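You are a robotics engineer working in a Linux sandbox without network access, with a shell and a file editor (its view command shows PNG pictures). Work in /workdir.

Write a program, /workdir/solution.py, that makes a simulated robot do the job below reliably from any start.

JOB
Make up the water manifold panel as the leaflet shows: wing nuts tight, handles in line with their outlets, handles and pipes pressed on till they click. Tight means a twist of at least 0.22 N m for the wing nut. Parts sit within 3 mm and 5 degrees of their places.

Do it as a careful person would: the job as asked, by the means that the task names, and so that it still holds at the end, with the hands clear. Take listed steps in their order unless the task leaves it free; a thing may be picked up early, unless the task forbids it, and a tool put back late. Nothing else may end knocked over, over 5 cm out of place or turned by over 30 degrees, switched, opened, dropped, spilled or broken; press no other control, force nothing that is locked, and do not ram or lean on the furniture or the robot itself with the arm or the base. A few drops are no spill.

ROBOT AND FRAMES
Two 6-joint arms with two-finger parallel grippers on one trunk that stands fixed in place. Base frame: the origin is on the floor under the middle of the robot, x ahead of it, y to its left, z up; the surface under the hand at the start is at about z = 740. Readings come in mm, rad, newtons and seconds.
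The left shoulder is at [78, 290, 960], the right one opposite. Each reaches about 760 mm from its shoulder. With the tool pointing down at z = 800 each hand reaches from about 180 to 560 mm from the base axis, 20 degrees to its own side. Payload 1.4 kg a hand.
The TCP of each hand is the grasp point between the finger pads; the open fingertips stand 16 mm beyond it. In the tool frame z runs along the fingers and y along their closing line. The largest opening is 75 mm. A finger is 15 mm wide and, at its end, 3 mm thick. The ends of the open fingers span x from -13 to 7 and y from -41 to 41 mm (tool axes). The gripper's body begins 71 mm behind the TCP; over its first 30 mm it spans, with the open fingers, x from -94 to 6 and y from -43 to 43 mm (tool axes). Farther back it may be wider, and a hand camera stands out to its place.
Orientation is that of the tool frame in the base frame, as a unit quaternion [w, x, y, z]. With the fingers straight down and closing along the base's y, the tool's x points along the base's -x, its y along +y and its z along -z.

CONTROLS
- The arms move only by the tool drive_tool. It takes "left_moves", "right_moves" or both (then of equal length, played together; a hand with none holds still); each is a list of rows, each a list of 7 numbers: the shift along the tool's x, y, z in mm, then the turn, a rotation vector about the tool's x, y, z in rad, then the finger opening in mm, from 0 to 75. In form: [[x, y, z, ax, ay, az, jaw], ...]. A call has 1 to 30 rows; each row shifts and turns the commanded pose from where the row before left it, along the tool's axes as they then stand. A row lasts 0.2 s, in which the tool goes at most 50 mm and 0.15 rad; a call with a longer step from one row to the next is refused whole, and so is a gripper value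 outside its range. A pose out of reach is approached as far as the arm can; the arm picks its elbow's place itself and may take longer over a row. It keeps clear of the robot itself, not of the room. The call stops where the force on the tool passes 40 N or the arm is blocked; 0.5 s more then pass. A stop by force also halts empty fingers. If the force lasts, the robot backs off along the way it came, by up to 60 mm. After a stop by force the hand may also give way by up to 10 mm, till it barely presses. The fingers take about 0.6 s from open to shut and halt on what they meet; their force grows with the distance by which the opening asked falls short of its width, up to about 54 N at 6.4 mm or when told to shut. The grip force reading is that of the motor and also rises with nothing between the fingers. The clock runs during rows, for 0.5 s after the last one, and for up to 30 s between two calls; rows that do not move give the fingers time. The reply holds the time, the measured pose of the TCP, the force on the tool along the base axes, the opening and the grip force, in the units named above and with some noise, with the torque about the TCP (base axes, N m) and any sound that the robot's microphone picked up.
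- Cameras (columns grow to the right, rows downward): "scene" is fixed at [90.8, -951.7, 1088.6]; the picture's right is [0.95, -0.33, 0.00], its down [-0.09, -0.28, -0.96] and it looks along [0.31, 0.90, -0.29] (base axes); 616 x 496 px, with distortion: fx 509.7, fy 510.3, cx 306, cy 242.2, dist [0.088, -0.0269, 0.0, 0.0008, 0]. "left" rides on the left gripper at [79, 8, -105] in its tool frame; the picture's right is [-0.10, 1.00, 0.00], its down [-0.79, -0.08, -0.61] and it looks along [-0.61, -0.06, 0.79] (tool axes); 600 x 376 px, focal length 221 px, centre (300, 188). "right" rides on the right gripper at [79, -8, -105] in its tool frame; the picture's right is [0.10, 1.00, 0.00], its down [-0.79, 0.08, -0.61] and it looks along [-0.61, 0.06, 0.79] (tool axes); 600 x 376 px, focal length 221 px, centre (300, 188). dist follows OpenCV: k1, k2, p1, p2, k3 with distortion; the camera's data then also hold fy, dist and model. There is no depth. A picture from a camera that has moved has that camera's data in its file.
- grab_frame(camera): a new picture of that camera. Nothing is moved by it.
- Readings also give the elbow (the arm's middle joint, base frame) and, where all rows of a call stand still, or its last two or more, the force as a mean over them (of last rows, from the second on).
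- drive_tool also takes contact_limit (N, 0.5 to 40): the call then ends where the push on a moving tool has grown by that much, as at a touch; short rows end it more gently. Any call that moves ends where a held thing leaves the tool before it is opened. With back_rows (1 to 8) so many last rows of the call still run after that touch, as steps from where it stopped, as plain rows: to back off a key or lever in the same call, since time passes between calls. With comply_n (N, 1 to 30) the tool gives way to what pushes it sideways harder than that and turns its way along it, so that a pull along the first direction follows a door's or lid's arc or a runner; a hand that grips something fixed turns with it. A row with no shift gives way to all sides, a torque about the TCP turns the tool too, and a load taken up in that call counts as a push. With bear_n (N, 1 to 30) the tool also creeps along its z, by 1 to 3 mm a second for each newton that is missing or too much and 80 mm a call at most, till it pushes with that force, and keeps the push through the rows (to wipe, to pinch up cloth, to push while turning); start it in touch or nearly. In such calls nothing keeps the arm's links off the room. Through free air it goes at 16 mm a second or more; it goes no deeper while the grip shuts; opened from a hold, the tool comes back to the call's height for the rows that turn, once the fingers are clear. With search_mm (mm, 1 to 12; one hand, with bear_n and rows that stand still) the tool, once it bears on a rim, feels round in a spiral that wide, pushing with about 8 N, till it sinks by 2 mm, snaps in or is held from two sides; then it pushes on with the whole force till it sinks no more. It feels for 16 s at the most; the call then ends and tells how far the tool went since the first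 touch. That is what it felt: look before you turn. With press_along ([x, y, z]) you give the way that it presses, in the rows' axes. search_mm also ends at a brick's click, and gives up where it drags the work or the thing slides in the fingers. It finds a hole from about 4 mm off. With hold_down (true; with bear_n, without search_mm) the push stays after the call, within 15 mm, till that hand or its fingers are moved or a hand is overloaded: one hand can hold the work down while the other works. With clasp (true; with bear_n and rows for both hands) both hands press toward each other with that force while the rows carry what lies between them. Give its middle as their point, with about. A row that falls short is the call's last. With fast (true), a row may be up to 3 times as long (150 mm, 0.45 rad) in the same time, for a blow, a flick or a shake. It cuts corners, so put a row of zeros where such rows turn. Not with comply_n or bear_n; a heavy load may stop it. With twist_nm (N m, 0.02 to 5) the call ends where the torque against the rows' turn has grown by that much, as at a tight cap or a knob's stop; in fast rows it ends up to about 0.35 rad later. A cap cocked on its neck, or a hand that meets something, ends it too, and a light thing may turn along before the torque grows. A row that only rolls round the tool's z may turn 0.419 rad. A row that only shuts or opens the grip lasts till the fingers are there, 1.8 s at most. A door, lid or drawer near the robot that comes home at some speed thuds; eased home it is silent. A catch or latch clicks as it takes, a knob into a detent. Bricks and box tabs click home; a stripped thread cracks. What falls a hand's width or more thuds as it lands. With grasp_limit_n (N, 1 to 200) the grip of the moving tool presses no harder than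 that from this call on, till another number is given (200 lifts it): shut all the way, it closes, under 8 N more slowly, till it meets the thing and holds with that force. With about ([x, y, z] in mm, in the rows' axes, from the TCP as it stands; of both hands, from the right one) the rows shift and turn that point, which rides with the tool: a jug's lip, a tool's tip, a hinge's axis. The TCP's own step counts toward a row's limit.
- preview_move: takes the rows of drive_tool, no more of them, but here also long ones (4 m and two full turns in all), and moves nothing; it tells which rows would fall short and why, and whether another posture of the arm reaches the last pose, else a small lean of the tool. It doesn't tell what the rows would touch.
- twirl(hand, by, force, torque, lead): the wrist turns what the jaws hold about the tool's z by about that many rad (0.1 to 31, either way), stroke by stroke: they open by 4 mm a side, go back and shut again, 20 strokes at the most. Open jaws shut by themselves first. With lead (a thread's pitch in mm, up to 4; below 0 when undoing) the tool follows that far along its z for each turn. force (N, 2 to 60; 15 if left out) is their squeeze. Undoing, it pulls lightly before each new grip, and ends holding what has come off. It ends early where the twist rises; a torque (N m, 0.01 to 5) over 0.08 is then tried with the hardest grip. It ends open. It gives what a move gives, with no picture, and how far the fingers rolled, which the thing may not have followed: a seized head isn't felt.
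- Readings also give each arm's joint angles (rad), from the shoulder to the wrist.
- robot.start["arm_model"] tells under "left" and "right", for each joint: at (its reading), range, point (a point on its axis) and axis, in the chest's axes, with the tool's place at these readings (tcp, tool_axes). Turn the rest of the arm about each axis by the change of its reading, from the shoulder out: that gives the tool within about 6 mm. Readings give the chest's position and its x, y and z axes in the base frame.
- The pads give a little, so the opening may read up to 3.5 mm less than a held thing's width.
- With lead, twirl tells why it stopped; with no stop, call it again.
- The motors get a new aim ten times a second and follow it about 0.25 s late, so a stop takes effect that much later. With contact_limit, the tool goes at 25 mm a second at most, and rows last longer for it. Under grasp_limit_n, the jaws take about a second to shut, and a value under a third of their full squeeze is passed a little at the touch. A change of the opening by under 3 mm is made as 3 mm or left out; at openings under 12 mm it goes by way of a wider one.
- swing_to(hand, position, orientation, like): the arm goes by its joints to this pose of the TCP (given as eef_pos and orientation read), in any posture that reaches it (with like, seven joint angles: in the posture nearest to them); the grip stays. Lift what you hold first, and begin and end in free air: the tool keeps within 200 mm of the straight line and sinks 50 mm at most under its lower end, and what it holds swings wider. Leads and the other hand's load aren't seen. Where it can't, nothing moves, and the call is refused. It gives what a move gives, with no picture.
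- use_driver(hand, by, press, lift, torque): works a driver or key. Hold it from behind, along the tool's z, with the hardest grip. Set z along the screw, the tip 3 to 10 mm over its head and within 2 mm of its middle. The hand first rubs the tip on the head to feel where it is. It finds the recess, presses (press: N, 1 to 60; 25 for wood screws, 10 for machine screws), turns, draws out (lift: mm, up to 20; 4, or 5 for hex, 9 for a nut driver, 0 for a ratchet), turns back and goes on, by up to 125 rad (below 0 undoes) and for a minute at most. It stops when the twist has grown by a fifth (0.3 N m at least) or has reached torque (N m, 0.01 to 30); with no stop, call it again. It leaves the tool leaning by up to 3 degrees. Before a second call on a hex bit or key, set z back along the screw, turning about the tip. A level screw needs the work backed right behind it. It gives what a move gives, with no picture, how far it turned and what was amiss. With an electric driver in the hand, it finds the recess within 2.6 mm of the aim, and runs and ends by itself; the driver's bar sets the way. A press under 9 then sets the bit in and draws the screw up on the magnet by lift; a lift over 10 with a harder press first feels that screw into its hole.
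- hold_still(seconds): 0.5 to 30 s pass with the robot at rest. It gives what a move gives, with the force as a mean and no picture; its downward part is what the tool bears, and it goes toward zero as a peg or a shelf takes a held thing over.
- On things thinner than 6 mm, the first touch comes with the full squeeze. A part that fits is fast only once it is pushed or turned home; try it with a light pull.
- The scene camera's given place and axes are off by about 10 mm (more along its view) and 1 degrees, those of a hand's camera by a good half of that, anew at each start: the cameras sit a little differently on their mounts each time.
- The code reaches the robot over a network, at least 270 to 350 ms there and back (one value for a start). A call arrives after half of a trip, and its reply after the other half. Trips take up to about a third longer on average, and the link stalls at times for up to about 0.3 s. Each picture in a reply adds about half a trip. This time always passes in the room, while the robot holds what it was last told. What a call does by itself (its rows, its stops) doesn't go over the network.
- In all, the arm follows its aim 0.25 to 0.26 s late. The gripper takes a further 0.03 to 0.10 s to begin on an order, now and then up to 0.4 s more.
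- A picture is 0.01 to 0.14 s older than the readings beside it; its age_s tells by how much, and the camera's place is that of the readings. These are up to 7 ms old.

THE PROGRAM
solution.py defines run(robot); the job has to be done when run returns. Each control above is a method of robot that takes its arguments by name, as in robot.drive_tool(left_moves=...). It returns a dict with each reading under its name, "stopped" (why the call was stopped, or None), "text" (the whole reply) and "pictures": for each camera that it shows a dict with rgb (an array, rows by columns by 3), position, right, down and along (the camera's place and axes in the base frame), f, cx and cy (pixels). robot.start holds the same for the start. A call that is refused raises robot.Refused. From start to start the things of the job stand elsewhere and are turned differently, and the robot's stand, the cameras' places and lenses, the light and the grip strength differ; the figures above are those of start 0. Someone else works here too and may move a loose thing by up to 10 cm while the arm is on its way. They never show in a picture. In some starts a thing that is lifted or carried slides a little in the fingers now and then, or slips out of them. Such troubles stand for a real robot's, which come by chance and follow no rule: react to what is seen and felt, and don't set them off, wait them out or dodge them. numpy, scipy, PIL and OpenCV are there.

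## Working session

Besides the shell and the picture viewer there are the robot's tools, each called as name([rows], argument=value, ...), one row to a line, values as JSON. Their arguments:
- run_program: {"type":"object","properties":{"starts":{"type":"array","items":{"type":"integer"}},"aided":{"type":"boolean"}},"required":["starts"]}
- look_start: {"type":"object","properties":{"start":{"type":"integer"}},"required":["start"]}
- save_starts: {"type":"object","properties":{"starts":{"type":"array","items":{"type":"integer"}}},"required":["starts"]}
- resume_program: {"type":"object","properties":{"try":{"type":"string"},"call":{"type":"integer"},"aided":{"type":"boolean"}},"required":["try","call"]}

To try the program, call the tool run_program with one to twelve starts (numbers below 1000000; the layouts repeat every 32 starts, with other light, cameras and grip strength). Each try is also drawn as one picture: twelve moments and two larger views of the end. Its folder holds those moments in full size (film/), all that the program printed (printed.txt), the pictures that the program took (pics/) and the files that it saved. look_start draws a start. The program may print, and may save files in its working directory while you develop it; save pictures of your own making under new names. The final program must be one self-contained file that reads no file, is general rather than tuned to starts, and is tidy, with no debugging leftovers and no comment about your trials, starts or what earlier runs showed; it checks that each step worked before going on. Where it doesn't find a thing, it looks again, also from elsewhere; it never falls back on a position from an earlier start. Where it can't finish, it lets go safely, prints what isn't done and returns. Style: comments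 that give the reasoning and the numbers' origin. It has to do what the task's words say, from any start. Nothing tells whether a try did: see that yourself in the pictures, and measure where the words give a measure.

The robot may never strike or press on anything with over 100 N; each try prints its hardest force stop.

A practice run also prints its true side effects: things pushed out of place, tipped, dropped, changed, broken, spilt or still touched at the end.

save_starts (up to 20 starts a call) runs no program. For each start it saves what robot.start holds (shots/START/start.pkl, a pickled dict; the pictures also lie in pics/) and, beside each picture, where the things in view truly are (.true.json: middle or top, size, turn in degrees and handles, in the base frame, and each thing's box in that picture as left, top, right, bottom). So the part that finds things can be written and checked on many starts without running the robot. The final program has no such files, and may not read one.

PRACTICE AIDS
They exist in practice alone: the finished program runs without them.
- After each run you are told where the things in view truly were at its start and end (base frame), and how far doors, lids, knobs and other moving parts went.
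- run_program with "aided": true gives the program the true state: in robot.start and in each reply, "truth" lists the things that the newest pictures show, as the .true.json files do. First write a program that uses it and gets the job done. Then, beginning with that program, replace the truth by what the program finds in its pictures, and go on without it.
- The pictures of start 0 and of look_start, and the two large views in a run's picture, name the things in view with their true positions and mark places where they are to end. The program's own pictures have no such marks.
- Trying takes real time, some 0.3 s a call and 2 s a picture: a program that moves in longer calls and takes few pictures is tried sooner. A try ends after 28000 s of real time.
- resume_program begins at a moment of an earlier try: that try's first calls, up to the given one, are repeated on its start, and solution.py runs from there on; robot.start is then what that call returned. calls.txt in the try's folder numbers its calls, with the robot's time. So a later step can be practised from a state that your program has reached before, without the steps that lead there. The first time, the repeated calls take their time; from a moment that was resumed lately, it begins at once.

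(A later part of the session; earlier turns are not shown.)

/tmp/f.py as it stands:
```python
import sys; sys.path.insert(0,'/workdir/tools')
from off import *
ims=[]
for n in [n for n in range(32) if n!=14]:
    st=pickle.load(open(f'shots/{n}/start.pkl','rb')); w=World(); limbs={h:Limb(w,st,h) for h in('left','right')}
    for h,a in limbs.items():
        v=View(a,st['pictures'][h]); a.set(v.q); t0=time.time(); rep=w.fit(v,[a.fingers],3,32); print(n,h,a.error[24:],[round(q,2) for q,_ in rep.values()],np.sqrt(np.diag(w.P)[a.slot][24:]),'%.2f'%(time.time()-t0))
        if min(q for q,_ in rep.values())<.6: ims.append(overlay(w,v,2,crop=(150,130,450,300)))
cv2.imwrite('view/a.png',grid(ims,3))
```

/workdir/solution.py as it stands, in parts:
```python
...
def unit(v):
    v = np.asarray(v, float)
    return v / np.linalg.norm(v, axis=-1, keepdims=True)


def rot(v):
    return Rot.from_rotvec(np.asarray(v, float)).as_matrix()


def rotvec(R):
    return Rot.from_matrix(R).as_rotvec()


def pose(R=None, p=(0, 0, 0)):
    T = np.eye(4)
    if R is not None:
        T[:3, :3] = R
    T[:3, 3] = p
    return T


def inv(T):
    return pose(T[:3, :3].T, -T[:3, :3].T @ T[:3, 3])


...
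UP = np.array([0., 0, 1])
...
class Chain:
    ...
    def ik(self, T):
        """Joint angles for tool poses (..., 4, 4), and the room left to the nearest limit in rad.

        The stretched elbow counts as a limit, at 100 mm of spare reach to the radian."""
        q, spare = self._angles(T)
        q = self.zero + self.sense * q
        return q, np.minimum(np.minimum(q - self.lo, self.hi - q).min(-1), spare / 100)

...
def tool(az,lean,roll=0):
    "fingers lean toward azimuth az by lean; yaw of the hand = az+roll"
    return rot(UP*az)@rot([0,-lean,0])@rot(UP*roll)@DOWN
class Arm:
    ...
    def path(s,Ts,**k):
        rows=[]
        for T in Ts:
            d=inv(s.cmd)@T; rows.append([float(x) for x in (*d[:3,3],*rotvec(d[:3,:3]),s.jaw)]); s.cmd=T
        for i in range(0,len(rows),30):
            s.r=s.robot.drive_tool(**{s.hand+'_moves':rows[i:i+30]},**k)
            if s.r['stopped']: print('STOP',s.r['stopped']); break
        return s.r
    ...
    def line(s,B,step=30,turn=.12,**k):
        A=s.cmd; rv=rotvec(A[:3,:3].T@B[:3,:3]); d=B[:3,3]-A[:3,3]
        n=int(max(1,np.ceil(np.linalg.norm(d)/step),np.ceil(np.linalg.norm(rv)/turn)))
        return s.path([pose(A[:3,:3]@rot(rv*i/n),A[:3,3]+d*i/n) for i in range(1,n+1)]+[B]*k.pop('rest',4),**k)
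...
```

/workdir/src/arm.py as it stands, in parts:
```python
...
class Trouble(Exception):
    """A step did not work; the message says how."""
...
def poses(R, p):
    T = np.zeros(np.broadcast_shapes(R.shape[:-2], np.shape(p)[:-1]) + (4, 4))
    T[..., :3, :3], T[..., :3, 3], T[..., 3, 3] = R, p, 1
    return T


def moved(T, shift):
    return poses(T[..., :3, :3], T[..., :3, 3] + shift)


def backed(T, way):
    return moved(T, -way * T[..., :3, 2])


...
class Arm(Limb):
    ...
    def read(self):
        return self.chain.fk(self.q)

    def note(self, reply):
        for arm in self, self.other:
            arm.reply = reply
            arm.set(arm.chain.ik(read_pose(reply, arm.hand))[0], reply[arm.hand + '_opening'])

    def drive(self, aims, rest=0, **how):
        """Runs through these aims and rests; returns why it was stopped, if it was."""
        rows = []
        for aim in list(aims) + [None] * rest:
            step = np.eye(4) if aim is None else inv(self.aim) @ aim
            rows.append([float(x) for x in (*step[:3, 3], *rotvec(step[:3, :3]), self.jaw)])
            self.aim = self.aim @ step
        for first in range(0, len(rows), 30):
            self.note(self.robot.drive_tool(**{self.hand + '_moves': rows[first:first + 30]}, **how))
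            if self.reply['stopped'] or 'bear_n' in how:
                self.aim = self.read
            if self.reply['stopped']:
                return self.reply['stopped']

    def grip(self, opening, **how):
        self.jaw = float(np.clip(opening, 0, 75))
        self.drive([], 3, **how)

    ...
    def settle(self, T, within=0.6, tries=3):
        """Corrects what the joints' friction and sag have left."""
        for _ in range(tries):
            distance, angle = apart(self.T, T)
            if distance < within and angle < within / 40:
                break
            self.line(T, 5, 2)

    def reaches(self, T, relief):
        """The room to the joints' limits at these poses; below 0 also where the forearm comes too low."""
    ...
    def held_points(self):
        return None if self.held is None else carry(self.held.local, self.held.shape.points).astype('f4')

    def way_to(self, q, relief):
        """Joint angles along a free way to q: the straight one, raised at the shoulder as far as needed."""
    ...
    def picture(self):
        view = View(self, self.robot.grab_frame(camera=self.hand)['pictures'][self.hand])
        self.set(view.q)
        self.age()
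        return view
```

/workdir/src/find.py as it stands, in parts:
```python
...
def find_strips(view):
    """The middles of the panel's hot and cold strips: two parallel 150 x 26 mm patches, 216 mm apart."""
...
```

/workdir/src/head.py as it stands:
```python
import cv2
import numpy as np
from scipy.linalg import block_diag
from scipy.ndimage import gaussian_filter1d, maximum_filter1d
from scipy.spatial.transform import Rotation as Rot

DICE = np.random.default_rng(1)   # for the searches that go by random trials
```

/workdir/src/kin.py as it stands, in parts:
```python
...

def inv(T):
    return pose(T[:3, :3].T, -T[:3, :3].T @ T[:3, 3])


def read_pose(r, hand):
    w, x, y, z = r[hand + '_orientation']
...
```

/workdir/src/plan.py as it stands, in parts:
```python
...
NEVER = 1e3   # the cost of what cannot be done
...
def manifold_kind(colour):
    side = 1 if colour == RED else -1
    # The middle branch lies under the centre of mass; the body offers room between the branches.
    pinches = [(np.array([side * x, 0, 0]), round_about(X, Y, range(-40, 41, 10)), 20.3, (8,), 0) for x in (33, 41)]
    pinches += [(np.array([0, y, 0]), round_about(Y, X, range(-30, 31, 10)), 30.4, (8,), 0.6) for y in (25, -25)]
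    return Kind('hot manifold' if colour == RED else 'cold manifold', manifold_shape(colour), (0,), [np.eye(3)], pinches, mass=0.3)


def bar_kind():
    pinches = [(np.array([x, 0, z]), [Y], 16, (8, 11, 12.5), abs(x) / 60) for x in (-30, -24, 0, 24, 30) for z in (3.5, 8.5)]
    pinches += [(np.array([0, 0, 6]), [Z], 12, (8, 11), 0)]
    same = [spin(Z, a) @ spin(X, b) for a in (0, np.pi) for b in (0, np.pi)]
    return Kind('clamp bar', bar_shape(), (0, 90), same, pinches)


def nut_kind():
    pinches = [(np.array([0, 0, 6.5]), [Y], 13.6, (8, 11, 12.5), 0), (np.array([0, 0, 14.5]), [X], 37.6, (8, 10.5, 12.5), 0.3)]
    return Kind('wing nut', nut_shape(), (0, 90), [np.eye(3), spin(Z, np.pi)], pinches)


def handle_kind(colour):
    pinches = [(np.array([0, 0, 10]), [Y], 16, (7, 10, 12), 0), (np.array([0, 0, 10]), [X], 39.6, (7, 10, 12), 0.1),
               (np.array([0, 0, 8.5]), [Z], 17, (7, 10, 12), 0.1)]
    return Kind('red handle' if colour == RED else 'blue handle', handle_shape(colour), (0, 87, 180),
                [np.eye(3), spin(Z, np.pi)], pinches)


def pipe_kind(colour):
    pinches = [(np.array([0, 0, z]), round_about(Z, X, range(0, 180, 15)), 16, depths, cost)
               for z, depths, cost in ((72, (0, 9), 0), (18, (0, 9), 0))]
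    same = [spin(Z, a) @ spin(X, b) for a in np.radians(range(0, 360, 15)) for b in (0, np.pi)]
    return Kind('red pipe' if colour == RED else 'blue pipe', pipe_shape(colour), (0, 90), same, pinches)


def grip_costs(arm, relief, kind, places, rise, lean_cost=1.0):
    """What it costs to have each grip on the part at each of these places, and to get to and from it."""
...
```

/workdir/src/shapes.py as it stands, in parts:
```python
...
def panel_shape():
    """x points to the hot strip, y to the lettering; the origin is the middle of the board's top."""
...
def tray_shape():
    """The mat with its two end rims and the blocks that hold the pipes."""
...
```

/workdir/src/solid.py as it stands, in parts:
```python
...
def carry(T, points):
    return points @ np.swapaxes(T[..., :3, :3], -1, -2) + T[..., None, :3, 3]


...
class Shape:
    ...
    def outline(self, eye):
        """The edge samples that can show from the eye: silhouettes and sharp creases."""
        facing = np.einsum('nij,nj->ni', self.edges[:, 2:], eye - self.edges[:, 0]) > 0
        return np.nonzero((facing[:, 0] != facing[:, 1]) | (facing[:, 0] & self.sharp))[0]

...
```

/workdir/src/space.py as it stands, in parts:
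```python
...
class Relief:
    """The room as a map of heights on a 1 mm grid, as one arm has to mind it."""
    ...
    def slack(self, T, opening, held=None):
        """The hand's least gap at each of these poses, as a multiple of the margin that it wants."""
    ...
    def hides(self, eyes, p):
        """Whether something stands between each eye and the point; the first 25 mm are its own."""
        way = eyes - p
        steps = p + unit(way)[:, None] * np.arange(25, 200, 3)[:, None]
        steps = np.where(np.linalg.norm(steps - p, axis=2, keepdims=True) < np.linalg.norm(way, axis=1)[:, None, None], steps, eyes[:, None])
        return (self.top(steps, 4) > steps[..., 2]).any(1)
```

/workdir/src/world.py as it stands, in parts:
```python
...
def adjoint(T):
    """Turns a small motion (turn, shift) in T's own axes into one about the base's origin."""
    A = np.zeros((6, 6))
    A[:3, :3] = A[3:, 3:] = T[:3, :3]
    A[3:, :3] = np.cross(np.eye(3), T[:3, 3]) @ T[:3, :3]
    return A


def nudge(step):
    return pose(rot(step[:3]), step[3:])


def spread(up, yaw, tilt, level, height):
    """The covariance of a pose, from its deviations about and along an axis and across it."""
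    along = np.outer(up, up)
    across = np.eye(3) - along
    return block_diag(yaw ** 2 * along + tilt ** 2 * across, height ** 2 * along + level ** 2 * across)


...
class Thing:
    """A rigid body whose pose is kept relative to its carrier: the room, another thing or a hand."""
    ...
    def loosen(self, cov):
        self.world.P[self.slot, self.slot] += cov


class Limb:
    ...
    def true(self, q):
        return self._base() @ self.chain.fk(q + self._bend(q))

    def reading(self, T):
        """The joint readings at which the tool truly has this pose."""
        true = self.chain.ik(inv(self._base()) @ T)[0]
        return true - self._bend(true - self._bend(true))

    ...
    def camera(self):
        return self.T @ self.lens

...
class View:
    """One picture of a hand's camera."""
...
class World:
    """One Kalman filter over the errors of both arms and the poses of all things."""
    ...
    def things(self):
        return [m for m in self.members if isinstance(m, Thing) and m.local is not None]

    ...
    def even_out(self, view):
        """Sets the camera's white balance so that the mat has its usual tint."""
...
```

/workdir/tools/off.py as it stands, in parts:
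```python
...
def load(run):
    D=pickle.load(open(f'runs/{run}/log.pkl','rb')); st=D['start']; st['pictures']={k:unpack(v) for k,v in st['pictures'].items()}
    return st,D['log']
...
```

```bash
cd /workdir && cat > src/work.py <<'E'


# ---------------------------------------------------------------- looking and handling

class Part(Thing):
    def __init__(self, world, kind):
        super().__init__(world, kind.name, kind.shape)
        self.kind, self.fitted = kind, False

    @property
    def middle(self):
        return carry(self.T, self.shape.middle[None])[0]


class Bench:
    """The robot with all that it knows about the work."""

    def __init__(self, robot):
        self.robot, self.world, self.views = robot, World(), []
        self.arms = left, right = [Arm(self.world, robot, hand) for hand in ('left', 'right')]
        left.other, right.other = right, left
        self.panel, self.tray = Thing(self.world, 'panel', panel_shape()), Thing(self.world, 'tray', tray_shape())

        def several(kind, count):
            return [Part(self.world, kind) for _ in range(count)]

        self.manifolds = {colour: Part(self.world, manifold_kind(colour)) for colour in (RED, BLUE)}
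        self.bars, self.nuts = several(bar_kind(), 2), several(nut_kind(), 2)
        self.handles = {colour: several(handle_kind(colour), 3) for colour in (RED, BLUE)}
        self.pipes = {colour: several(pipe_kind(colour), 3) for colour in (RED, BLUE)}
        self.parts = [m for m in self.world.members if isinstance(m, Part)]

    def standing(self, but=()):
        """All that has been found and is not in a hand."""
        return [t for t in self.world.things() if not isinstance(t.carrier, Arm) and t not in but]

    def relief(self, arm, but=()):
        tray = self.tray if self.tray.local is not None else None
        return Relief(self.standing(but), tray.T if tray else pose(None, [400, -100, MAT_Z]), arm.other)

    def look(self, arm):
        """Takes a picture and fits all that is known to it."""
        view = arm.picture()
        view.report = self.world.fit(view, self.standing() + [arm.fingers] + [arm.held] * (arm.held is not None))
        self.world.even_out(view)
        self.views.append(view)
        return view

    def viewpoint(self, arm, target, relief, distance, unlike=()):
        """A near pose from which the hand's camera sees the point freely, from a new side, and its cost."""
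        count = 2500
        azimuth, lean, roll, u, v, far = DICE.uniform([-np.pi, 0, -np.pi, -0.3, -0.5, distance[0]],
                                                      [np.pi, 0.75, np.pi, 0.3, -0.25, distance[1]], (count, 6)).T
        R = tool(azimuth, lean, roll)
        T = poses(R, target - R @ carry(arm.lens, unit(np.c_[u, v, np.ones(count)]) * far[:, None])[..., None].squeeze(-1)
                  if False else target - np.einsum('nij,nj->ni', R, carry(arm.lens, unit(np.c_[u, v, np.ones(count)]) * far[:, None])))
        T = T[arm.reaches(T, relief) > 0.15]
        eyes = (T @ arm.lens)[:, :3, 3]
        sights = unit(eyes - target)
        cost = np.linalg.norm((arm.chain.ik(T)[0] - arm.q) * [1, 1, 1, 0.5, 0.5, 0.3], axis=1) + 6 * (0.75 - sights[:, 2]).clip(0)
        for sight in unlike:
            cost += 6 * (0.65 - np.linalg.norm(sights - sight, axis=1)).clip(0)
        best = np.argsort(cost)[:300]
        best = best[(relief.slack(T[best], max(arm.opening, arm.jaw), arm.held_points()) > 1.9) & ~relief.hides(eyes[best], target)]
        return (T[best[0]], cost[best[0]]) if len(best) else (None, NEVER)

    def use(self, arm):
        """Makes room for this arm by sending the other to its rest."""
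        if abs(arm.other.q - arm.rest).max() > 0.2:
            relief = Relief(self.standing(), self.tray.T if self.tray.local is not None else pose(None, [400, -100, MAT_Z]))
            arm.other.go(arm.other.true(arm.rest), relief, 0)

    def inspect(self, arm, target, count=2, distance=(150, 210)):
        """Looks at a point from so many sides."""
        self.use(arm)
        relief, views = self.relief(arm), []
        for _ in range(count):
            T, _ = self.viewpoint(arm, target, relief, distance, [unit(v.camera[:3, 3] - target) for v in views])
            if T is not None:
                arm.go(T, relief)
                views.append(self.look(arm))
        return views

    def take(self, part, arm, grip, rise):
        kind = part.kind
        G = kind.grips[grip]
        self.use(arm)
        arm.jaw = kind.opening[grip]
        arm.go(backed(part.T @ G, 35), self.relief(arm))
        part.loosen(spread(Z, 0.02, 0.01, 0.7, 0.3))
        self.look(arm)
        arm.line(backed(part.T @ G, 14), rest=2)
        arm.settle(backed(part.T @ G, 14), 1, 2)
        self.look(arm)
        arm.line(part.T @ G, 5, 2)
        arm.settle(part.T @ G, 0.8, 2)
        # The jaws centre the part and square it to their pads; the rest of its pose stays as it was.
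        off = inv(arm.T) @ part.T @ G
        step = np.r_[rotvec(off[:3, :3]), off[:3, 3]] * [0, 1, 0, 1, 0, 1]
        arm.grip(0)
        if not -4 < arm.opening - kind.width[grip] < 2:
            raise Trouble('the grip on the %s reads %.1f mm' % (part.name, arm.opening))
        A = adjoint(G)
        part.put(arm.T @ nudge(step) @ inv(G), A @ np.diag(np.array([0.04, 0.06, 0.06, 1, 0.5, 1]) ** 2) @ A.T, arm)
        arm.held, arm.load = part, kind.mass
        arm.line(moved(arm.T, rise * UP), 8, 2)
        self.look(arm)

    def hover(self, arm, goal, height, within=0.5):
        """Brings the held part to a height over its goal, looking and correcting; goal() is its newest estimate."""
        def target():
            return moved(goal() @ inv(arm.held.local), height * UP)

        arm.line(target(), 6, 2)
        arm.settle(target(), 2 * within, 1)
        self.look(arm)
        arm.settle(target(), within)

    def let_go(self, arm, T, carrier, opening):
        part = arm.held
        arm.grip(opening)
        part.put(T, spread(Z, 0.04, 0.02, 1.2, 1), carrier)
        arm.held, arm.load = None, 0
        arm.line(backed(arm.T, 35), 9, 2)
        return self.look(arm)
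E
python3 - <<'E'
s=open('/workdir/src/work.py').read()
a=s.index("        T = poses(R, target - R @"); b=s.index("        T = T[arm.reaches(T, relief) > 0.15]")
s=s[:a]+'''        seen = carry(arm.lens, unit(np.c_[u, v, np.ones(count)]) * far[:, None])
        T = poses(R, target - np.einsum('nij,nj->ni', R, seen))
'''+s[b:]
open('/workdir/src/work.py','w').write(s)
E
cat > exp/debug.py <<'E'

# ---- development only
import pickle, time, os, sys, traceback
np.set_printoptions(suppress=True, linewidth=200, precision=2)
LOG = dict(views=[], calls=[]); T0 = time.time(); NCALL = [0]; VERBOSE = [0]
def say(*a):
    s = '[%d %.0fs] ' % (NCALL[0], time.time() - T0) + ' '.join(str(x) for x in a)
    open('trace.txt', 'a').write(s + '\n')
def err(A, B):
    return np.r_[A[:3, 3] - B[:3, 3], np.degrees(rotvec(A[:3, :3] @ B[:3, :3].T))].round(1)
class Spy:
    def __init__(s, r): s.r = r; s.start = r.start; s.Refused = r.Refused; s.truth = r.start.get('truth')
    def __getattr__(s, n):
        f = getattr(s.r, n)
        def g(**k):
            NCALL[0] += 1; out = f(**k)
            if out.get('truth'): s.truth = out['truth']
            LOG['calls'].append((NCALL[0], n, k, {a: b for a, b in out.items() if a != 'pictures'}))
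            if n != 'grab_frame':
                h = k.get('hand') or ('left' if 'left_moves' in k else 'right')
                extra = [l for l in out['text'].split('\n') if not l.startswith(('time', 'left', 'right', 'chest'))]
                if VERBOSE[0] or out['stopped'] or extra:
                    say('   ', n, len(k.get(h + '_moves', [])), {a: b for a, b in k.items() if 'moves' not in a}, out.get(h + '_eef_pos'), 'F', out.get(h + '_mean force', out.get(h + '_force')), 'M', out.get(h + '_ft_torque'), 'o', out.get(h + '_opening'), out['stopped'] or '', extra or '')
            return out
        return g
def state(b):
    m = b.world.members
    return dict(P=b.world.P.copy(), m=[{k: (('ref', m.index(v)) if any(v is x for x in m) else v) for k, v in t.__dict__.items()
        if k in ('local', 'carrier', 'fitted', 'error', 'q', 'q_seen', 'load', 'balance', 'aim', 'jaw', 'held', 'mount', 'seat', 'opening')} for t in m])
def restore(b, s):
    m = b.world.members; b.world.P = s['P'].copy() if 'P' in s else b.world.P
    for t, d in zip(m, s['m']):
        for k, v in d.items():
            if k != 'opening': setattr(t, k, m[v[1]] if isinstance(v, tuple) and len(v) and isinstance(v[0], str) and v[0] == 'ref' else v)
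        if 'opening' in d: t.set(t.q, d['opening'])
def mark(b, name):
    say('MARK', name); pickle.dump(dict(state(b), call=NCALL[0], start={k: v for k, v in START[0].items()}), open('mark_%s.pkl' % name, 'wb'))
START = [None]
_look = Bench.look
def look(s, arm, *a, **k):
    import copy
    v = _look(s, arm, *a, **k); st = state(s); del st['P']; LOG['views'].append(dict(copy.deepcopy(st), call=NCALL[0], hand=arm.hand))
    say('look', len(LOG['views']) - 1, arm.hand[0], ' '.join('%s %.2f' % (''.join(w[:3] for w in t.name.split()[:2]), q) for t, (q, n) in v.report.items() if n > 40 and (q < .6 or t is arm.held or t is s.panel)))
    return v
Bench.look = look
def run(robot):
    r = Spy(robot); START[0] = robot.start
    try: experiment(r)
    except Exception: print(traceback.format_exc()[-900:]); say(traceback.format_exc())
    LOG['start'] = START[0]; pickle.dump(LOG, open('log.pkl', 'wb')); print('calls', NCALL[0], 'secs', round(time.time() - T0))
def resumed(robot, path):
    s = pickle.load(open(path, 'rb')); now = robot.start; robot.start = START[0] = s['start']; b = Bench(robot); restore(b, s); NCALL[0] = s['call']
    if 'left_eef_pos' in now: b.arms[0].note(now)
    return b
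def aided_start(b):
    robot = b.robot; tr = robot.start['truth']; w = b.world; Zr = lambda a: rot(UP * np.radians(a))
    for a in b.arms:
        v = View(a, robot.start['pictures'][a.hand]); a.set(v.q); w.fit(v, [a.fingers], 3, 32); a.jaw = 0
    t = [t for t in tr if 'panel' in t['name']][0]; P = pose(Zr(t['yaw'] + 90), [*t['centre'][:2], BOARD_Z])
    for a in b.arms:
        b.use(a); rel = b.relief(a)
        a.go(pose(tool(0, .1), [300, P[1, 3] + a.side * 150, 1000]), rel)
        for i in range(4):
            if i:
                T, _ = b.viewpoint(a, b.panel.T[:3, 3], b.relief(a), (260, 340), [unit(v.camera[:3, 3] - b.panel.T[:3, 3]) for v in b.views[-i:]]); a.go(T, b.relief(a))
            v = a.picture(); s = find_strips(v)
            if b.panel.local is None:
                d = s[0] - s[1]; b.panel.put(pose(rot(UP * np.arctan2(d[1], d[0])), (s[0] + s[1]) / 2 - UP * 4), spread(UP, .2, .001, 40, .1))
                b.tray.put(moved(b.panel.T, -18 * UP), spread(UP, .2, .001, 40, .1)); b.tray.local = None
            elif s: pin(w, v, b.panel, [[108.2, 0, 4], [-108.2, 0, 4]], s, 4)
            rep = w.fit(v, [b.panel, a.fingers], 3); w.even_out(v); b.views.append(v); say('cal', bool(s), [round(q, 2) for q, n in rep.values()])
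    M = b.panel.T @ inv(P); left = list(b.parts)
    def add(name, T):
        p = [p for p in left if p.name == name][0]; left.remove(p); p.put(M @ T, spread(T[2, :3], .03, .002, 1.5, .3))
    b.tray.put(moved(b.panel.T, -18 * UP), spread(UP, .03, .002, 3, .3))
    for t in tr:
        n, p, y = t['name'], np.array(t['centre']), t['yaw']; col = RED if 'red' in n or 'hot' in n else BLUE
        if 'manifold' in n and 'panel' not in n: k = 1 if col == RED else -1; R = Zr(y + 90 * k); add(n, pose(R, [*(p - R @ [36 * k, 6.3, 0])[:2], 773]))
        elif 'bar' in n: add(n, pose(Zr(y + 90), [*p[:2], 754]))
        elif 'handle' in n: R = Zr(y + 90) @ rot([np.radians(t['tilt']), 0, 0]); add(n.replace('valve ', ''), pose(R, p - R @ [0, 0, 9]))
        elif 'nut' in n: R = Zr(y) @ rot([np.radians(t['tilt']), 0, 0]); add(n, pose(R, p - R @ [0, 0, 10]))
    for s, n in ((1, 'blue pipe'), (-1, 'red pipe')):
        for x, y in RACK: add(n, P @ pose(None, [x, s * y, -18]))
E
cat > exp/e1.py <<'E'
def best_direct(b, part, goals, rise_a, rise_b, lean=1.0, arms=None):
    best = (NEVER,)
    for arm in arms or b.arms:
        q = arm.other.q; arm.other.set(arm.rest); rel = b.relief(arm, [part]); arm.other.set(q); k = part.kind
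        c = grip_costs(arm, rel, k, part.T[None], rise_a)[0] + k.cost + grip_costs(arm, rel, k, goals, rise_b, lean)
        i, g = np.unravel_index(c.argmin(), c.shape)
        if c[i, g] < best[0]: best = c[i, g], arm, g, i
    if len(best) > 1:
        g = best[2]; say('plan', part.name, round(best[0], 2), best[1].hand, 'w', k.width[g], 'z pick', (part.T @ k.grips[g])[:3, 2], 'z place', (goals[best[3]] @ k.grips[g])[:3, 2], 'G', k.grips[g][:3, 3])
    return best
def experiment(robot):
    say(os.getcwd(), os.path.exists('/workdir/src/plan.py'), os.cpu_count())
    b = Bench(robot); say('built', [len(p.kind.grips) for p in b.parts]); aided_start(b); mark(b, 'cal')
    for col, side in ((RED, 1), (BLUE, -1)):
        m = b.manifolds[col]; seat = pose(None, [side * SEAT_X, 0, SEAT_Z]); goal = lambda: b.panel.T @ seat
        c, arm, g, i = best_direct(b, m, goal()[None], 40, 50)
        b.inspect(arm, m.middle, 2, (220, 300)); VERBOSE[0] = 1
        b.take(m, arm, g, 40); say('in hand', err(m.local, inv(m.kind.grips[g])))
        arm.go(moved(goal() @ inv(m.local), 50 * UP), b.relief(arm)); b.look(arm); say('at 50', err(m.T, goal()))
        b.hover(arm, goal, 24); say('at 24', err(m.T, goal()))
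        arm.line(moved(goal() @ inv(m.local), -4 * UP), 5, 3); say('down', err(m.T, goal()))
        b.let_go(arm, goal(), b.panel, m.kind.opening[g]); say('seated', err(m.T, goal())); VERBOSE[0] = 0
        b.inspect(arm, m.middle, 1, (220, 300)); say('seated', err(m.T, goal()))
    mark(b, 'manifolds')
    for bar in b.bars:
        side = np.sign((inv(b.panel.T) @ bar.T)[1, 3]); seats = pose(None, [0, side * STUD_Y, BAR_Z]) @ bar.kind.same
        c, arm, g, i = best_direct(b, bar, b.panel.T @ seats, 30, 40); goal = lambda: b.panel.T @ seats[i]
        b.inspect(arm, bar.middle, 1); VERBOSE[0] = 1
        b.take(bar, arm, g, 30); say('in hand', err(bar.local, inv(bar.kind.grips[g])))
        arm.go(moved(goal() @ inv(bar.local), 42 * UP), b.relief(arm)); b.look(arm); say('at 42', err(bar.T, goal()))
        b.hover(arm, goal, 30); say('at 30', err(bar.T, goal()))
        arm.line(moved(goal() @ inv(bar.local), -3 * UP), 4, 3); say('down', err(bar.T, goal()))
        b.let_go(arm, goal(), b.panel, bar.kind.opening[g]); say('seated', err(bar.T, goal())); VERBOSE[0] = 0
    mark(b, 'bars')
E
cat > tools/mk.sh <<'E'
#!/bin/sh
# mk.sh [experiment]: builds solution.py (with the development hooks if an experiment is named)
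cd /workdir
F=""; for f in head kin solid shapes world find space arm plan work job; do [ -f src/$f.py ] && F="$F src/$f.py"; done
if [ -n "$1" ]; then cat $F exp/debug.py $(for e in "$@"; do echo exp/$e.py; done) > solution.py; else cat $F > solution.py; fi
python3 -m py_compile solution.py
E
chmod +x tools/mk.sh; tools/mk.sh e1; cat > /tmp/d.py <<'E'
import os,time; os.chdir('/tmp'); exec(open('/workdir/solution.py').read())
class R: pass
r=R(); r.start=pickle.load(open('/workdir/shots/0/start.pkl','rb')); t=time.time(); b=Bench(r); print(time.time()-t,[len(p.kind.grips) for p in b.parts],len(SKIN),[len(p.shape.points) for p in b.parts])
b.panel.put(pose(None,[440,-133,772]),np.eye(6)); b.tray.put(pose(None,[440,-133,754]),np.eye(6))
for col,s in((RED,1),(BLUE,-1)):
    m=b.manifolds[col]; m.put(pose(rot(UP*-np.pi/2),[475,-133-s*187,773]),np.eye(6)); t=time.time()
    x=best_direct(b,m,pose(None,[440+s*30,-133,797])[None],40,50); print(x,time.time()-t)
    a=x[1]; a.other.set(a.rest); rel=b.relief(a); print(time.time()-t); T,c=b.viewpoint(a,m.middle,rel,(220,300)); print(T,c,time.time()-t); print(a.way_to(a.reading(T),rel) is None,time.time()-t)
E
OMP_NUM_THREADS=1 python3 /tmp/d.py; tail -3 /tmp/trace.txt; cat /tmp/refine.log
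```

```text
11.292418479919434 [340, 340, 2264, 2264, 432, 432, 648, 648, 648, 648, 648, 648, 3360, 3360, 3360, 3360, 3360, 3360] 398 [307, 307, 76, 76, 46, 46, 112, 112, 112, 112, 112, 112, 112, 112, 112, 112, 112, 112]
(np.float64(1.1930029873390011), <__main__.Arm object at 0x7f4d7834f610>, np.int64(25), np.int64(0)) 0.5536561012268066
0.8189868927001953
[[  -0.69    0.64    0.34  385.58]
 [   0.7     0.7     0.12 -399.51]
 [  -0.16    0.32   -0.93  925.33]
 [   0.      0.      0.      1.  ]] 0.47205178431502526 0.850196361541748
False 0.86153244972229
(np.float64(1.8290930145242534), <__main__.Arm object at 0x7f4d780706e0>, np.int64(74), np.int64(0)) 0.7310178279876709
0.9802393913269043
[[ -0.11  -0.98   0.18 421.16]
 [ -0.91   0.03  -0.42 188.49]
 [  0.41  -0.21  -0.89 927.84]
 [  0.     0.     0.     1.  ]] 1.2858400057289792 1.010876178741455
False 1.024486780166626
[0 12s] plan hot manifold 1.19 right w 20.3 z pick [ 0.   -0.17 -0.98] z place [ 0.17  0.   -0.98] G [29.64  0.    7.53]
[0 13s] plan cold manifold 1.83 left w 20.3 z pick [-0.17 -0.17 -0.97] z place [ 0.17 -0.17 -0.97] G [-44.36   1.31   7.42]
```

run_program(starts=[0], aided=true)

```text
start 0: the program ran to its end; ended at 30 s after 7 calls; force stops 0; side effects: none; picture: runs/006_start0/film.png
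truly, at the start (base frame, mm): manifold panel middle [440.0, -133.0, 796.0], turned -90.0 degrees; hot manifold middle [482.0, -356.0, 779.0], turned -180.0 degrees; clamp bar middle [379.0, -464.0, 760.0], turned 0.0 degrees; cold manifold middle [480.0, 89.0, 779.0], turned 0.0 degrees; clamp bar middle [377.0, 196.0, 760.0], turned 0.0 degrees; wing nut middle [326.0, -352.0, 761.0], turned 35.0 degrees; red valve handle middle [288.0, -493.0, 763.0], turned -154.0 degrees; red pipe stub middle [566.0, -478.0, 799.0], turned -90.0 degrees; red valve handle middle [236.0, -397.0, 749.0], turned 44.0 degrees; red pipe stub middle [506.0, -478.0, 799.0], turned -90.0 degrees; red valve handle middle [331.0, -436.0, 763.0], turned 102.0 degrees; red pipe stub middle [446.0, -478.0, 799.0], turned -90.0 degrees; wing nut middle [328.0, 210.0, 761.0], turned 30.0 degrees; blue valve handle middle [265.0, -8.0, 748.0], turned 0.0 degrees; blue pipe stub middle [564.0, 212.0, 799.0], turned -90.0 degrees; blue valve handle middle [264.0, 206.0, 748.0], turned 44.0 degrees
truly, at the end (base frame, mm): manifold panel middle [440.0, -133.0, 796.0], turned -90.0 degrees; hot manifold middle [482.0, -356.0, 779.0], turned -180.0 degrees; clamp bar middle [379.0, -464.0, 760.0], turned 0.0 degrees; cold manifold middle [480.0, 89.0, 779.0], turned 0.0 degrees; clamp bar middle [377.0, 196.0, 760.0], turned 0.0 degrees; wing nut middle [326.0, -352.0, 761.0], turned 35.0 degrees; red valve handle middle [288.0, -493.0, 763.0], turned -154.0 degrees; red pipe stub middle [566.0, -478.0, 799.0], turned -90.0 degrees; red valve handle middle [236.0, -397.0, 749.0], turned 44.0 degrees; red pipe stub middle [506.0, -478.0, 799.0], turned -90.0 degrees; red valve handle middle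 [331.0, -436.0, 763.0], turned 102.0 degrees; red pipe stub middle [446.0, -478.0, 799.0], turned -90.0 degrees; wing nut middle [328.0, 210.0, 761.0], turned 30.0 degrees; blue valve handle middle [265.0, -8.0, 748.0], turned 0.0 degrees; blue pipe stub middle [564.0, 212.0, 799.0], turned -90.0 degrees; blue valve handle middle [264.0, 206.0, 748.0], turned 44.0 degrees
                                                                                                           ~~~~^^^^^^^^^^^^^^^^
  File "solution.py", line 981, in go
    stopped = self.drive(self.chain.fk(np.array([np.interp(at, rows, joint) for joint in way.T]).T), rest)
  File "solution.py", line 907, in drive
    rows.append([float(x) for x in (*step[:3, 3], *rotvec(step[:3, :3]), self.jaw)])
                                                   ~~~~~~^^^^^^^^^^^^^^
  File "solution.py", line 20, in rotvec
    return Rot.from_matrix(R).as_rotvec()
           ~~~~~~~~~~~~~~~^^^
  File "scipy/spatial/transform/_rotation.pyx", line 1143, in scipy.spatial.transform._rotation.Rotation.from_matrix
ValueError: Non-positive determinant (left-handed or null coordinate frame) in rotation matrix 0: [[ 8.41e+30 -3.94e+29  1.46e+31]
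 [-1.32e+30  6.19e+28 -2.30e+30]
 [ 1.51e+31 -7.08e+29  2.63e+31]].

calls 7 secs 31
```

```bash
cd /workdir && python3 - <<'E'
s=open('src/kin.py').read()
s=s.replace('''def inv(T):
    return pose(T[:3, :3].T, -T[:3, :3].T @ T[:3, 3])


''','')
open('src/kin.py','w').write(s)
s=open('src/head.py').read().replace("from scipy.linalg","from numpy.linalg import inv\nfrom scipy.linalg")
open('src/head.py','w').write(s)
s=open('src/arm.py').read()
s=s.replace('''        for aim in list(aims) + [None] * rest:
            step = np.eye(4) if aim is None else inv(self.aim) @ aim
            rows.append([float(x) for x in (*step[:3, 3], *rotvec(step[:3, :3]), self.jaw)])
            self.aim = self.aim @ step
''','''        for aim in aims:
            step, self.aim = inv(self.aim) @ aim, aim
            rows.append([float(x) for x in (*step[:3, 3], *rotvec(step[:3, :3]), self.jaw)])
        rows += [[0.0] * 6 + [float(self.jaw)]] * rest
''')
open('src/arm.py','w').write(s)
s=open('exp/debug.py').read().replace("format_exc()[-900:]","format_exc()[-400:]")
open('exp/debug.py','w').write(s)
E
tools/mk.sh e1; cat runs/006_start0/trace.txt | head -8 | cut -c1-250; cat /tmp/refine.log
```

```text
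[0 0s] /workdir/runs/006_start0 True 2
[0 11s] built [340, 340, 2264, 2264, 432, 432, 648, 648, 648, 648, 648, 648, 3360, 3360, 3360, 3360, 3360, 3360]
[3 22s] cal True [np.float64(0.87), np.float64(0.42)]
[5 27s] cal False [np.float64(0.88), np.float64(0.56)]
[7 31s] cal False [np.float64(0.92), np.float64(0.6)]
[7 31s] Traceback (most recent call last):
  File "solution.py", line 1255, in run
    try: experiment(r)
{'t.x': 163.0, 't.y': 393.6, 't.rx': 163.1, 't.ry': 400.8, 't.bw': 18.0, 't.lip': -1.1, 't.ri': 393.0, 't.rh': 13.1, 't.bx': 0.3, 't.by': 346.0, 't.bh': 19.7, 'h.L': 19.8, 'h.z0': 3.9, 'h.z1': 16.1, 'h.w': 4.5, 'h.r': 8.0, 'h.h': 17.0, 'h.hr': 4.3, 'n.a0': 7.3, 'n.b0': 2.6, 'n.a1': 12.2, 'n.b1': 4.2, 'n.a2': 18.9, 'n.b2': 12.2, 'n.a3': 18.0, 'n.b3': 20.2, 'n.a4': 12.0, 'n.b4': 20.0, 'n.a5': 6.4, 'n.b5': 11.1, 'n.w': 0.1, 'n.r': 6.8, 'n.h': 11.4}
[[14.6, -3.6, 5.6, 0.5, 1.5], [13.0, -6.6, 6.0, 0.2, 1.8], [10.0, -9.7, 6.3, 0.1, 2.3], [0.0, -18.0, 5.8, 0.2, 4.1], [-12.0, -28.6, 5.6, 0.6, 6.7], [-26.0, -40.7, 5.5, 1.8, 12.4], [-40.0, -55.5, 5.2, 1.7, 18.5]]
{'fingers': 0.56, 'panel': 0.89, 'tray': 0.88, 'hot manifold': 0.74, 'cold manifold': 0.84, 'clamp bar': 0.9, 'wing nut': 0.92, 'pipe': 0.86, 'red valve handle': 0.89, 'blue valve handle': 0.95}
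```

run_program(starts=[0], aided=true)

```text
start 0: the program ran to its end; ended at 258 s after 105 calls; force stops 0; side effects: none; picture: runs/007_start0/film.png
truly, at the start (base frame, mm): manifold panel middle [440.0, -133.0, 796.0], turned -90.0 degrees; hot manifold middle [482.0, -356.0, 779.0], turned -180.0 degrees; clamp bar middle [379.0, -464.0, 760.0], turned 0.0 degrees; cold manifold middle [480.0, 89.0, 779.0], turned 0.0 degrees; clamp bar middle [377.0, 196.0, 760.0], turned 0.0 degrees; wing nut middle [326.0, -352.0, 761.0], turned 35.0 degrees; red valve handle middle [288.0, -493.0, 763.0], turned -154.0 degrees; red pipe stub middle [566.0, -478.0, 799.0], turned -90.0 degrees; red valve handle middle [236.0, -397.0, 749.0], turned 44.0 degrees; red pipe stub middle [506.0, -478.0, 799.0], turned -90.0 degrees; red valve handle middle [331.0, -436.0, 763.0], turned 102.0 degrees; red pipe stub middle [446.0, -478.0, 799.0], turned -90.0 degrees; wing nut middle [328.0, 210.0, 761.0], turned 30.0 degrees; blue valve handle middle [265.0, -8.0, 748.0], turned 0.0 degrees; blue pipe stub middle [564.0, 212.0, 799.0], turned -90.0 degrees; blue valve handle middle [264.0, 206.0, 748.0], turned 44.0 degrees
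truly, at the end (base frame, mm): manifold panel middle [440.0, -133.0, 796.0], turned -90.0 degrees; hot manifold middle [505.0, -126.0, 803.0], turned -90.0 degrees; clamp bar middle [440.0, -226.0, 818.0], turned 91.0 degrees; cold manifold middle [374.0, -127.0, 803.0], turned 90.0 degrees; clamp bar middle [377.0, 196.0, 760.0], turned 0.0 degrees; wing nut middle [326.0, -352.0, 761.0], turned 35.0 degrees; red valve handle middle [288.0, -493.0, 763.0], turned -154.0 degrees; red pipe stub middle [566.0, -478.0, 799.0], turned -90.0 degrees; red valve handle middle [236.0, -397.0, 749.0], turned 44.0 degrees; red pipe stub middle [506.0, -478.0, 799.0], turned -90.0 degrees; red valve handle middle [331.0, -436.0, 763.0], turned 102.0 degrees; red pipe stub middle [446.0, -478.0, 799.0], turned -90.0 degrees; wing nut middle [328.0, 210.0, 761.0], turned 30.0 degrees; blue valve handle middle [265.0, -8.0, 748.0], turned 0.0 degrees; blue pipe stub middle [564.0, 212.0, 799.0], turned -90.0 degrees; blue valve handle middle [264.0, 206.0, 748.0], turned 14.0 degrees
Traceback (most recent call last):
  File "solution.py", line 1252, in run
    try: experiment(r)
         ~~~~~~~~~~^^^
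  File "solution.py", line 1314, in experiment
    c, arm, g, i = best_direct(b, bar, b.panel.T @ seats, 30, 40); goal = lambda: b.panel.T @ seats[i]
    ^^^^^^^^^^^^
ValueError: not enough values to unpack (expected 4, got 1)

calls 105 secs 258
```

```bash
cd /workdir && cut -c1-230 runs/007_start0/trace.txt | sed 's/np.float64//g' | head -130; cat /tmp/refine.log | tail -2
```

```text
[0 0s] /workdir/runs/007_start0 True 2
[0 11s] built [340, 340, 2264, 2264, 432, 432, 648, 648, 648, 648, 648, 648, 3360, 3360, 3360, 3360, 3360, 3360]
[3 22s] cal True [(0.87), (0.42)]
[5 27s] cal False [(0.76), (0.59)]
[7 32s] cal False [(0.93), (0.58)]
[10 39s] cal True [(0.77), (0.61)]
[13 46s] cal True [(0.92), (0.51)]
[15 51s] cal True [(0.97), (0.34)]
[17 55s] cal False [(0.95), (0.44)]
[19 60s] cal False [(0.89), (0.47)]
[19 60s] MARK cal
[19 61s] plan hot manifold 1.19 right w 20.3 z pick [-0.   -0.17 -0.98] z place [ 0.17 -0.   -0.98] G [29.64  0.    7.53]
[21 66s] look 0 r pan 0.88 fin 0.59
[23 70s] look 1 r pan 0.96 bluhan 0.45 bluhan 0.34 fin 0.40
[24 74s]     drive_tool 28 {} [473.9, -345.1, 813.7] F [2.97, 0.07, -1.06] M [-0.03, 0.05, 0.09] o 30.0  
[25 76s] look 2 r pan 0.97 fin 0.51
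[26 77s]     drive_tool 4 {} [477.7, -349.7, 799.0] F [-2.05, 0.76, 2.17] M [0.05, 0.07, 0.04] o 30.0  
[27 78s]     drive_tool 3 {} [478.6, -350.2, 795.4] F [-6.77, 0.76, 1.33] M [0.07, -0.04, 0.07] o 30.0  
[28 79s]     drive_tool 3 {} [477.1, -349.7, 795.2] F [-0.16, -0.21, 0.77] M [0.03, -0.07, 0.03] o 30.0  
[29 80s] look 3 r pan 1.00 fin 0.44
[30 82s]     drive_tool 5 {} [474.1, -351.7, 784.1] F [-0.57, 1.02, 2.33] M [0.0, 0.01, -0.01] o 30.0  
[31 83s]     drive_tool 3 {} [475.4, -351.8, 780.5] F [-5.26, 1.36, 1.88] M [0.02, 0.01, -0.06] o 30.0  
[32 84s]     drive_tool 3 {} [477.3, -351.1, 781.9] F [-4.55, 0.76, 0.94] M [0.02, -0.03, -0.06] o 30.0  
[33 88s]     drive_tool 3 {} [476.8, -350.9, 782.0] F [4.54, -0.47, 1.45] M [0.06, 0.45, -0.07] o 19.6  
[34 92s]     drive_tool 8 {} [475.2, -350.9, 816.7] F [0.57, -0.12, -6.44] M [0.03, -0.05, -0.02] o 19.6  
[35 94s] look 4 r pan 1.00 fin 0.52 hotman 0.80
[35 94s] in hand [-0.7 -0.  -0.  -0.   0.2  0.1]
[36 99s]     drive_tool 20 {} [501.4, -133.8, 862.1] F [-2.7, -0.9, -2.42] M [-0.02, -0.07, -0.05] o 19.6  
[37 101s] look 5 r pan 0.86 hotman 0.79
[37 101s] at 50 [ 2.9 -2.4 55.1 -0.1 -0.9 -0.2]
[38 104s]     drive_tool 8 {} [496.9, -132.9, 832.6] F [-0.75, -0.74, -0.44] M [-0.04, 0.05, -0.01] o 19.6  
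[39 105s]     drive_tool 3 {} [497.8, -131.5, 829.2] F [-0.49, -0.4, -1.41] M [-0.1, 0.01, -0.04] o 19.6  
[40 107s] look 6 r pan 0.71 hotman 0.75
[41 109s]     drive_tool 3 {} [500.4, -131.1, 830.6] F [-6.09, -2.43, -2.48] M [-0.05, -0.02, -0.03] o 19.6  
[42 111s]     drive_tool 3 {} [499.5, -129.9, 830.0] F [-2.53, -1.36, -1.79] M [-0.01, -0.08, 0.07] o 19.6  
[43 112s]     drive_tool 3 {} [498.3, -131.2, 829.3] F [3.93, 1.32, -2.44] M [0.0, -0.07, 0.03] o 19.6  
[43 112s] at 24 [-0.9  0.1 23.  -0.1  0.1  0.2]
[44 118s]     drive_tool 9 {} [499.3, -131.3, 806.7] F [0.27, 0.32, 2.96] M [-0.04, -0.26, -0.04] o 19.6  
[44 118s] down [ 0.2  0.   0.4  0.1 -0.   0.1]
[45 121s]     drive_tool 3 {} [498.7, -131.5, 805.8] F [-0.05, -0.28, 2.75] M [-0.08, 0.02, 0.05] o 30.8  
[46 123s]     drive_tool 6 {} [493.0, -132.5, 835.8] F [1.25, -0.02, -3.41] M [-0.02, -0.08, 0.05] o 30.8  
[47 124s] look 7 r pan 0.77 fin 0.57
[47 124s] seated [ 0.1  0.8  0.2  0.2 -0.8  0.2]
[49 127s] look 8 r pan 0.82
[49 127s] seated [ 0.1  0.8  0.2  0.2 -0.8  0.2]
[49 128s] plan cold manifold 2.14 left w 20.3 z pick [-0.17 -0.17 -0.97] z place [ 0.17 -0.17 -0.97] G [-44.36   1.31   7.42]
[52 136s] look 9 l pan 0.64 bluhan 0.15 fin 0.58
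[54 139s] look 10 l pan 0.47 bluhan 0.24 fin 0.59
[55 143s]     drive_tool 30 {} [482.8, 106.8, 818.7] F [-6.34, 3.04, 0.3] M [0.08, -0.09, 0.04] o 30.0  
[56 145s] look 11 l pan 0.70 bluhan 0.60 fin 0.56
[57 147s]     drive_tool 5 {} [472.9, 101.8, 796.5] F [-1.28, 0.81, 2.28] M [0.08, -0.01, -0.04] o 30.0  
[58 147s]     drive_tool 3 {} [473.7, 101.2, 792.8] F [-1.67, 1.08, 1.08] M [0.09, 0.01, 0.01] o 30.0  
[59 148s]     drive_tool 3 {} [474.1, 101.7, 792.4] F [4.29, -2.23, 0.17] M [0.06, 0.0, 0.04] o 30.0  
[60 150s] look 12 l fin 0.38
[61 152s]     drive_tool 5 {} [474.3, 100.2, 784.9] F [-7.52, 3.47, 1.49] M [0.07, 0.0, 0.02] o 30.0  
[62 153s]     drive_tool 3 {} [472.8, 99.3, 779.1] F [6.73, -2.8, -0.52] M [0.02, 0.03, -0.04] o 30.0  
[63 154s]     drive_tool 3 {} [474.8, 99.9, 781.4] F [-2.68, 1.45, -1.57] M [-0.03, -0.05, -0.06] o 30.0  
[64 157s]     drive_tool 3 {} [475.0, 99.8, 782.6] F [-9.43, 3.92, -0.3] M [0.02, -0.11, -0.03] o 20.6  
[65 161s]     drive_tool 8 {} [475.5, 100.6, 817.2] F [1.82, -0.72, -5.94] M [-0.01, -0.01, -0.03] o 20.6  
[66 163s] look 13 l fin 0.35 colman 0.62
[66 163s] in hand [-0.5 -0.2 -0.7  1.3  0.4 -0.5]
[67 170s]     drive_tool 20 {} [365.2, -128.5, 861.9] F [-8.01, 10.62, -4.32] M [-0.01, 0.14, -0.05] o 20.6  
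[68 172s] look 14 l pan 0.83 fin 0.30 colman 0.58
[68 172s] at 50 [-2.1  1.5 54.8  1.   0.3 -0.1]
[69 176s]     drive_tool 8 {} [366.5, -128.0, 827.1] F [4.67, -5.98, -2.01] M [0.07, 0.1, -0.04] o 20.4  
[70 177s]     drive_tool 3 {} [367.1, -129.6, 827.7] F [0.57, -0.61, -5.35] M [0.05, 0.08, 0.0] o 20.4  
[71 179s] look 15 l pan 0.88 fin 0.30 colman 0.59
[72 182s]     drive_tool 3 {} [369.8, -132.1, 833.5] F [3.3, -4.06, -4.17] M [0.01, 0.04, -0.05] o 20.4  
[73 184s]     drive_tool 3 {} [368.4, -130.4, 832.1] F [2.4, -3.94, -4.76] M [0.01, -0.05, 0.02] o 20.4  
[73 184s] at 24 [ 0.4  0.2 24.1 -0.2 -0.1  0.2]
[74 187s]     drive_tool 9 {} [367.3, -130.2, 810.5] F [-0.16, 0.31, -1.03] M [0.08, 0.07, 0.01] o 20.4  
[74 187s] down [-0.6  0.8  2.4  0.1 -0.  -0.2]
[75 189s]     drive_tool 3 {} [368.3, -131.7, 810.6] F [-3.69, 4.7, -0.4] M [0.06, 0.02, -0.04] o 30.4  
[76 190s]     drive_tool 6 {} [364.7, -128.1, 841.5] F [5.86, -6.95, -1.15] M [0.01, -0.11, 0.0] o 30.4  
[77 192s] look 16 l pan 0.80 hotman 0.37
[77 192s] seated [-0.7  0.5  0.8 -0.3  0.1  0.1]
[79 197s] look 17 l pan 0.76
[79 197s] seated [-0.7  0.5  0.9 -0.3 -0.   0.1]
[79 197s] MARK manifolds
[79 198s] plan clamp bar 2.44 right w 16 z pick [ 0. -0. -1.] z place [ 0. -0. -1.] G [-23.25   0.    21.  ]
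[82 206s] look 18 r 
[83 208s]     drive_tool 10 {} [384.5, -487.9, 815.1] F [-5.22, 3.21, 0.94] M [0.02, -0.07, 0.13] o 25.6  
[84 209s] look 19 r 
[85 210s]     drive_tool 5 {} [379.3, -488.1, 792.1] F [-0.89, -0.43, 2.47] M [0.05, 0.02, 0.06] o 25.6  
[86 211s]     drive_tool 3 {} [379.4, -487.6, 790.2] F [-0.95, -0.05, 1.88] M [0.07, 0.01, 0.06] o 25.6  
[87 212s] look 20 r 
[88 213s]     drive_tool 5 {} [380.4, -489.4, 777.9] F [-0.3, 0.32, 2.49] M [0.08, 0.03, -0.02] o 25.6  
[89 214s]     drive_tool 3 {} [379.4, -488.5, 777.0] F [0.33, -0.15, 1.82] M [0.05, 0.01, 0.0] o 25.6  
[90 215s]     drive_tool 3 {} [381.1, -489.1, 776.9] F [-4.28, 3.72, 1.46] M [0.01, 0.01, -0.07] o 25.6  
[91 218s]     drive_tool 3 {} [380.8, -489.1, 776.9] F [0.46, -0.48, 1.94] M [0.16, 0.05, -0.11] o 15.4  
[92 222s]     drive_tool 6 {} [381.2, -490.8, 801.7] F [1.1, 0.01, -4.52] M [-0.02, -0.06, -0.08] o 15.4  
[93 223s] look 21 r clabar 0.88
[93 223s] in hand [ 0.2 -0.4 -0.3  0.7  2.1 -0.5]
[94 230s]     drive_tool 23 {} [468.5, -227.7, 882.8] F [-6.41, -0.86, -2.13] M [-0.07, -0.04, -0.06] o 15.4  
[95 232s] look 22 r pan 0.77 clabar 0.86
[95 232s] at 42 [ 5.9 -2.3 46.9  0.3 -1.5 -0.9]
[96 234s]     drive_tool 6 {} [462.4, -225.9, 868.0] F [-0.73, -0.77, 0.69] M [-0.06, 0.0, -0.09] o 15.4  
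[97 236s]     drive_tool 3 {} [463.0, -223.7, 864.3] F [1.14, -0.49, 0.53] M [-0.02, 0.05, -0.06] o 15.4  
[98 237s] look 23 r pan 0.77 clabar 0.77
[99 240s]     drive_tool 3 {} [462.2, -224.7, 862.8] F [4.34, 0.63, -0.86] M [-0.03, 0.02, -0.05] o 15.4  
[100 241s]     drive_tool 3 {} [464.7, -224.4, 864.8] F [-3.21, -0.15, -3.14] M [-0.01, -0.07, -0.08] o 15.4  
[101 243s]     drive_tool 3 {} [463.3, -223.7, 864.6] F [6.66, 1.04, -1.83] M [-0.02, -0.06, -0.01] o 15.4  
[101 243s] at 30 [ 0.3  0.4 29.6 -0.  -0.1  0.1]
[102 250s]     drive_tool 12 {} [461.0, -224.1, 844.0] F [1.32, -0.68, 17.63] M [-0.12, 0.27, 0.01] o 15.4  
[102 250s] down [-1.8 -0.   8.9 -0.  -0.2  0.2]
[103 255s]     drive_tool 3 {} [463.8, -224.2, 839.4] F [-1.86, -0.4, -0.36] M [-0.02, -0.02, 0.0] o 26.4  
[104 256s]     drive_tool 6 {} [459.7, -225.2, 865.9] F [1.74, 0.31, -2.9] M [-0.03, -0.07, -0.07] o 26.4  
[105 258s] look 24 r pan 0.79
[105 258s] seated [ 0.8 -0.6  0.4  0.1  1.4  1.2]
[105 258s] Traceback (most recent call last):
  File "solution.py", line 1252, in run
    try: experiment(r)
         ~~~~~~~~~~^^^
  File "solution.py", line 1314, in experiment
    c, arm, g, i = best_direct(b, bar, b.panel.T @ seats, 30, 40); goal = lambda: b.panel.T @ seats[i]
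    ^^^^^^^^^^^^
ValueError: not enough values to unpack (expected 4, got 1)

[[13.4, -3.2, 6.0, 0.9, 1.0], [13.0, -5.5, 6.0, 0.5, 1.5], [10.0, -9.0, 6.0, 0.1, 2.1], [0.0, -17.4, 5.8, 0.4, 3.9], [-12.0, -27.9, 5.4, 0.9, 6.1], [-26.0, -40.3, 5.7, 1.8, 11.7], [-40.0, -54.2, 5.4, 2.4, 17.8]]
{'fingers': 0.55, 'panel': 0.89, 'tray': 0.89, 'hot manifold': 0.74, 'cold manifold': 0.84, 'clamp bar': 0.9, 'wing nut': 0.92, 'pipe': 0.86, 'red valve handle': 0.9, 'blue valve handle': 0.94}
```

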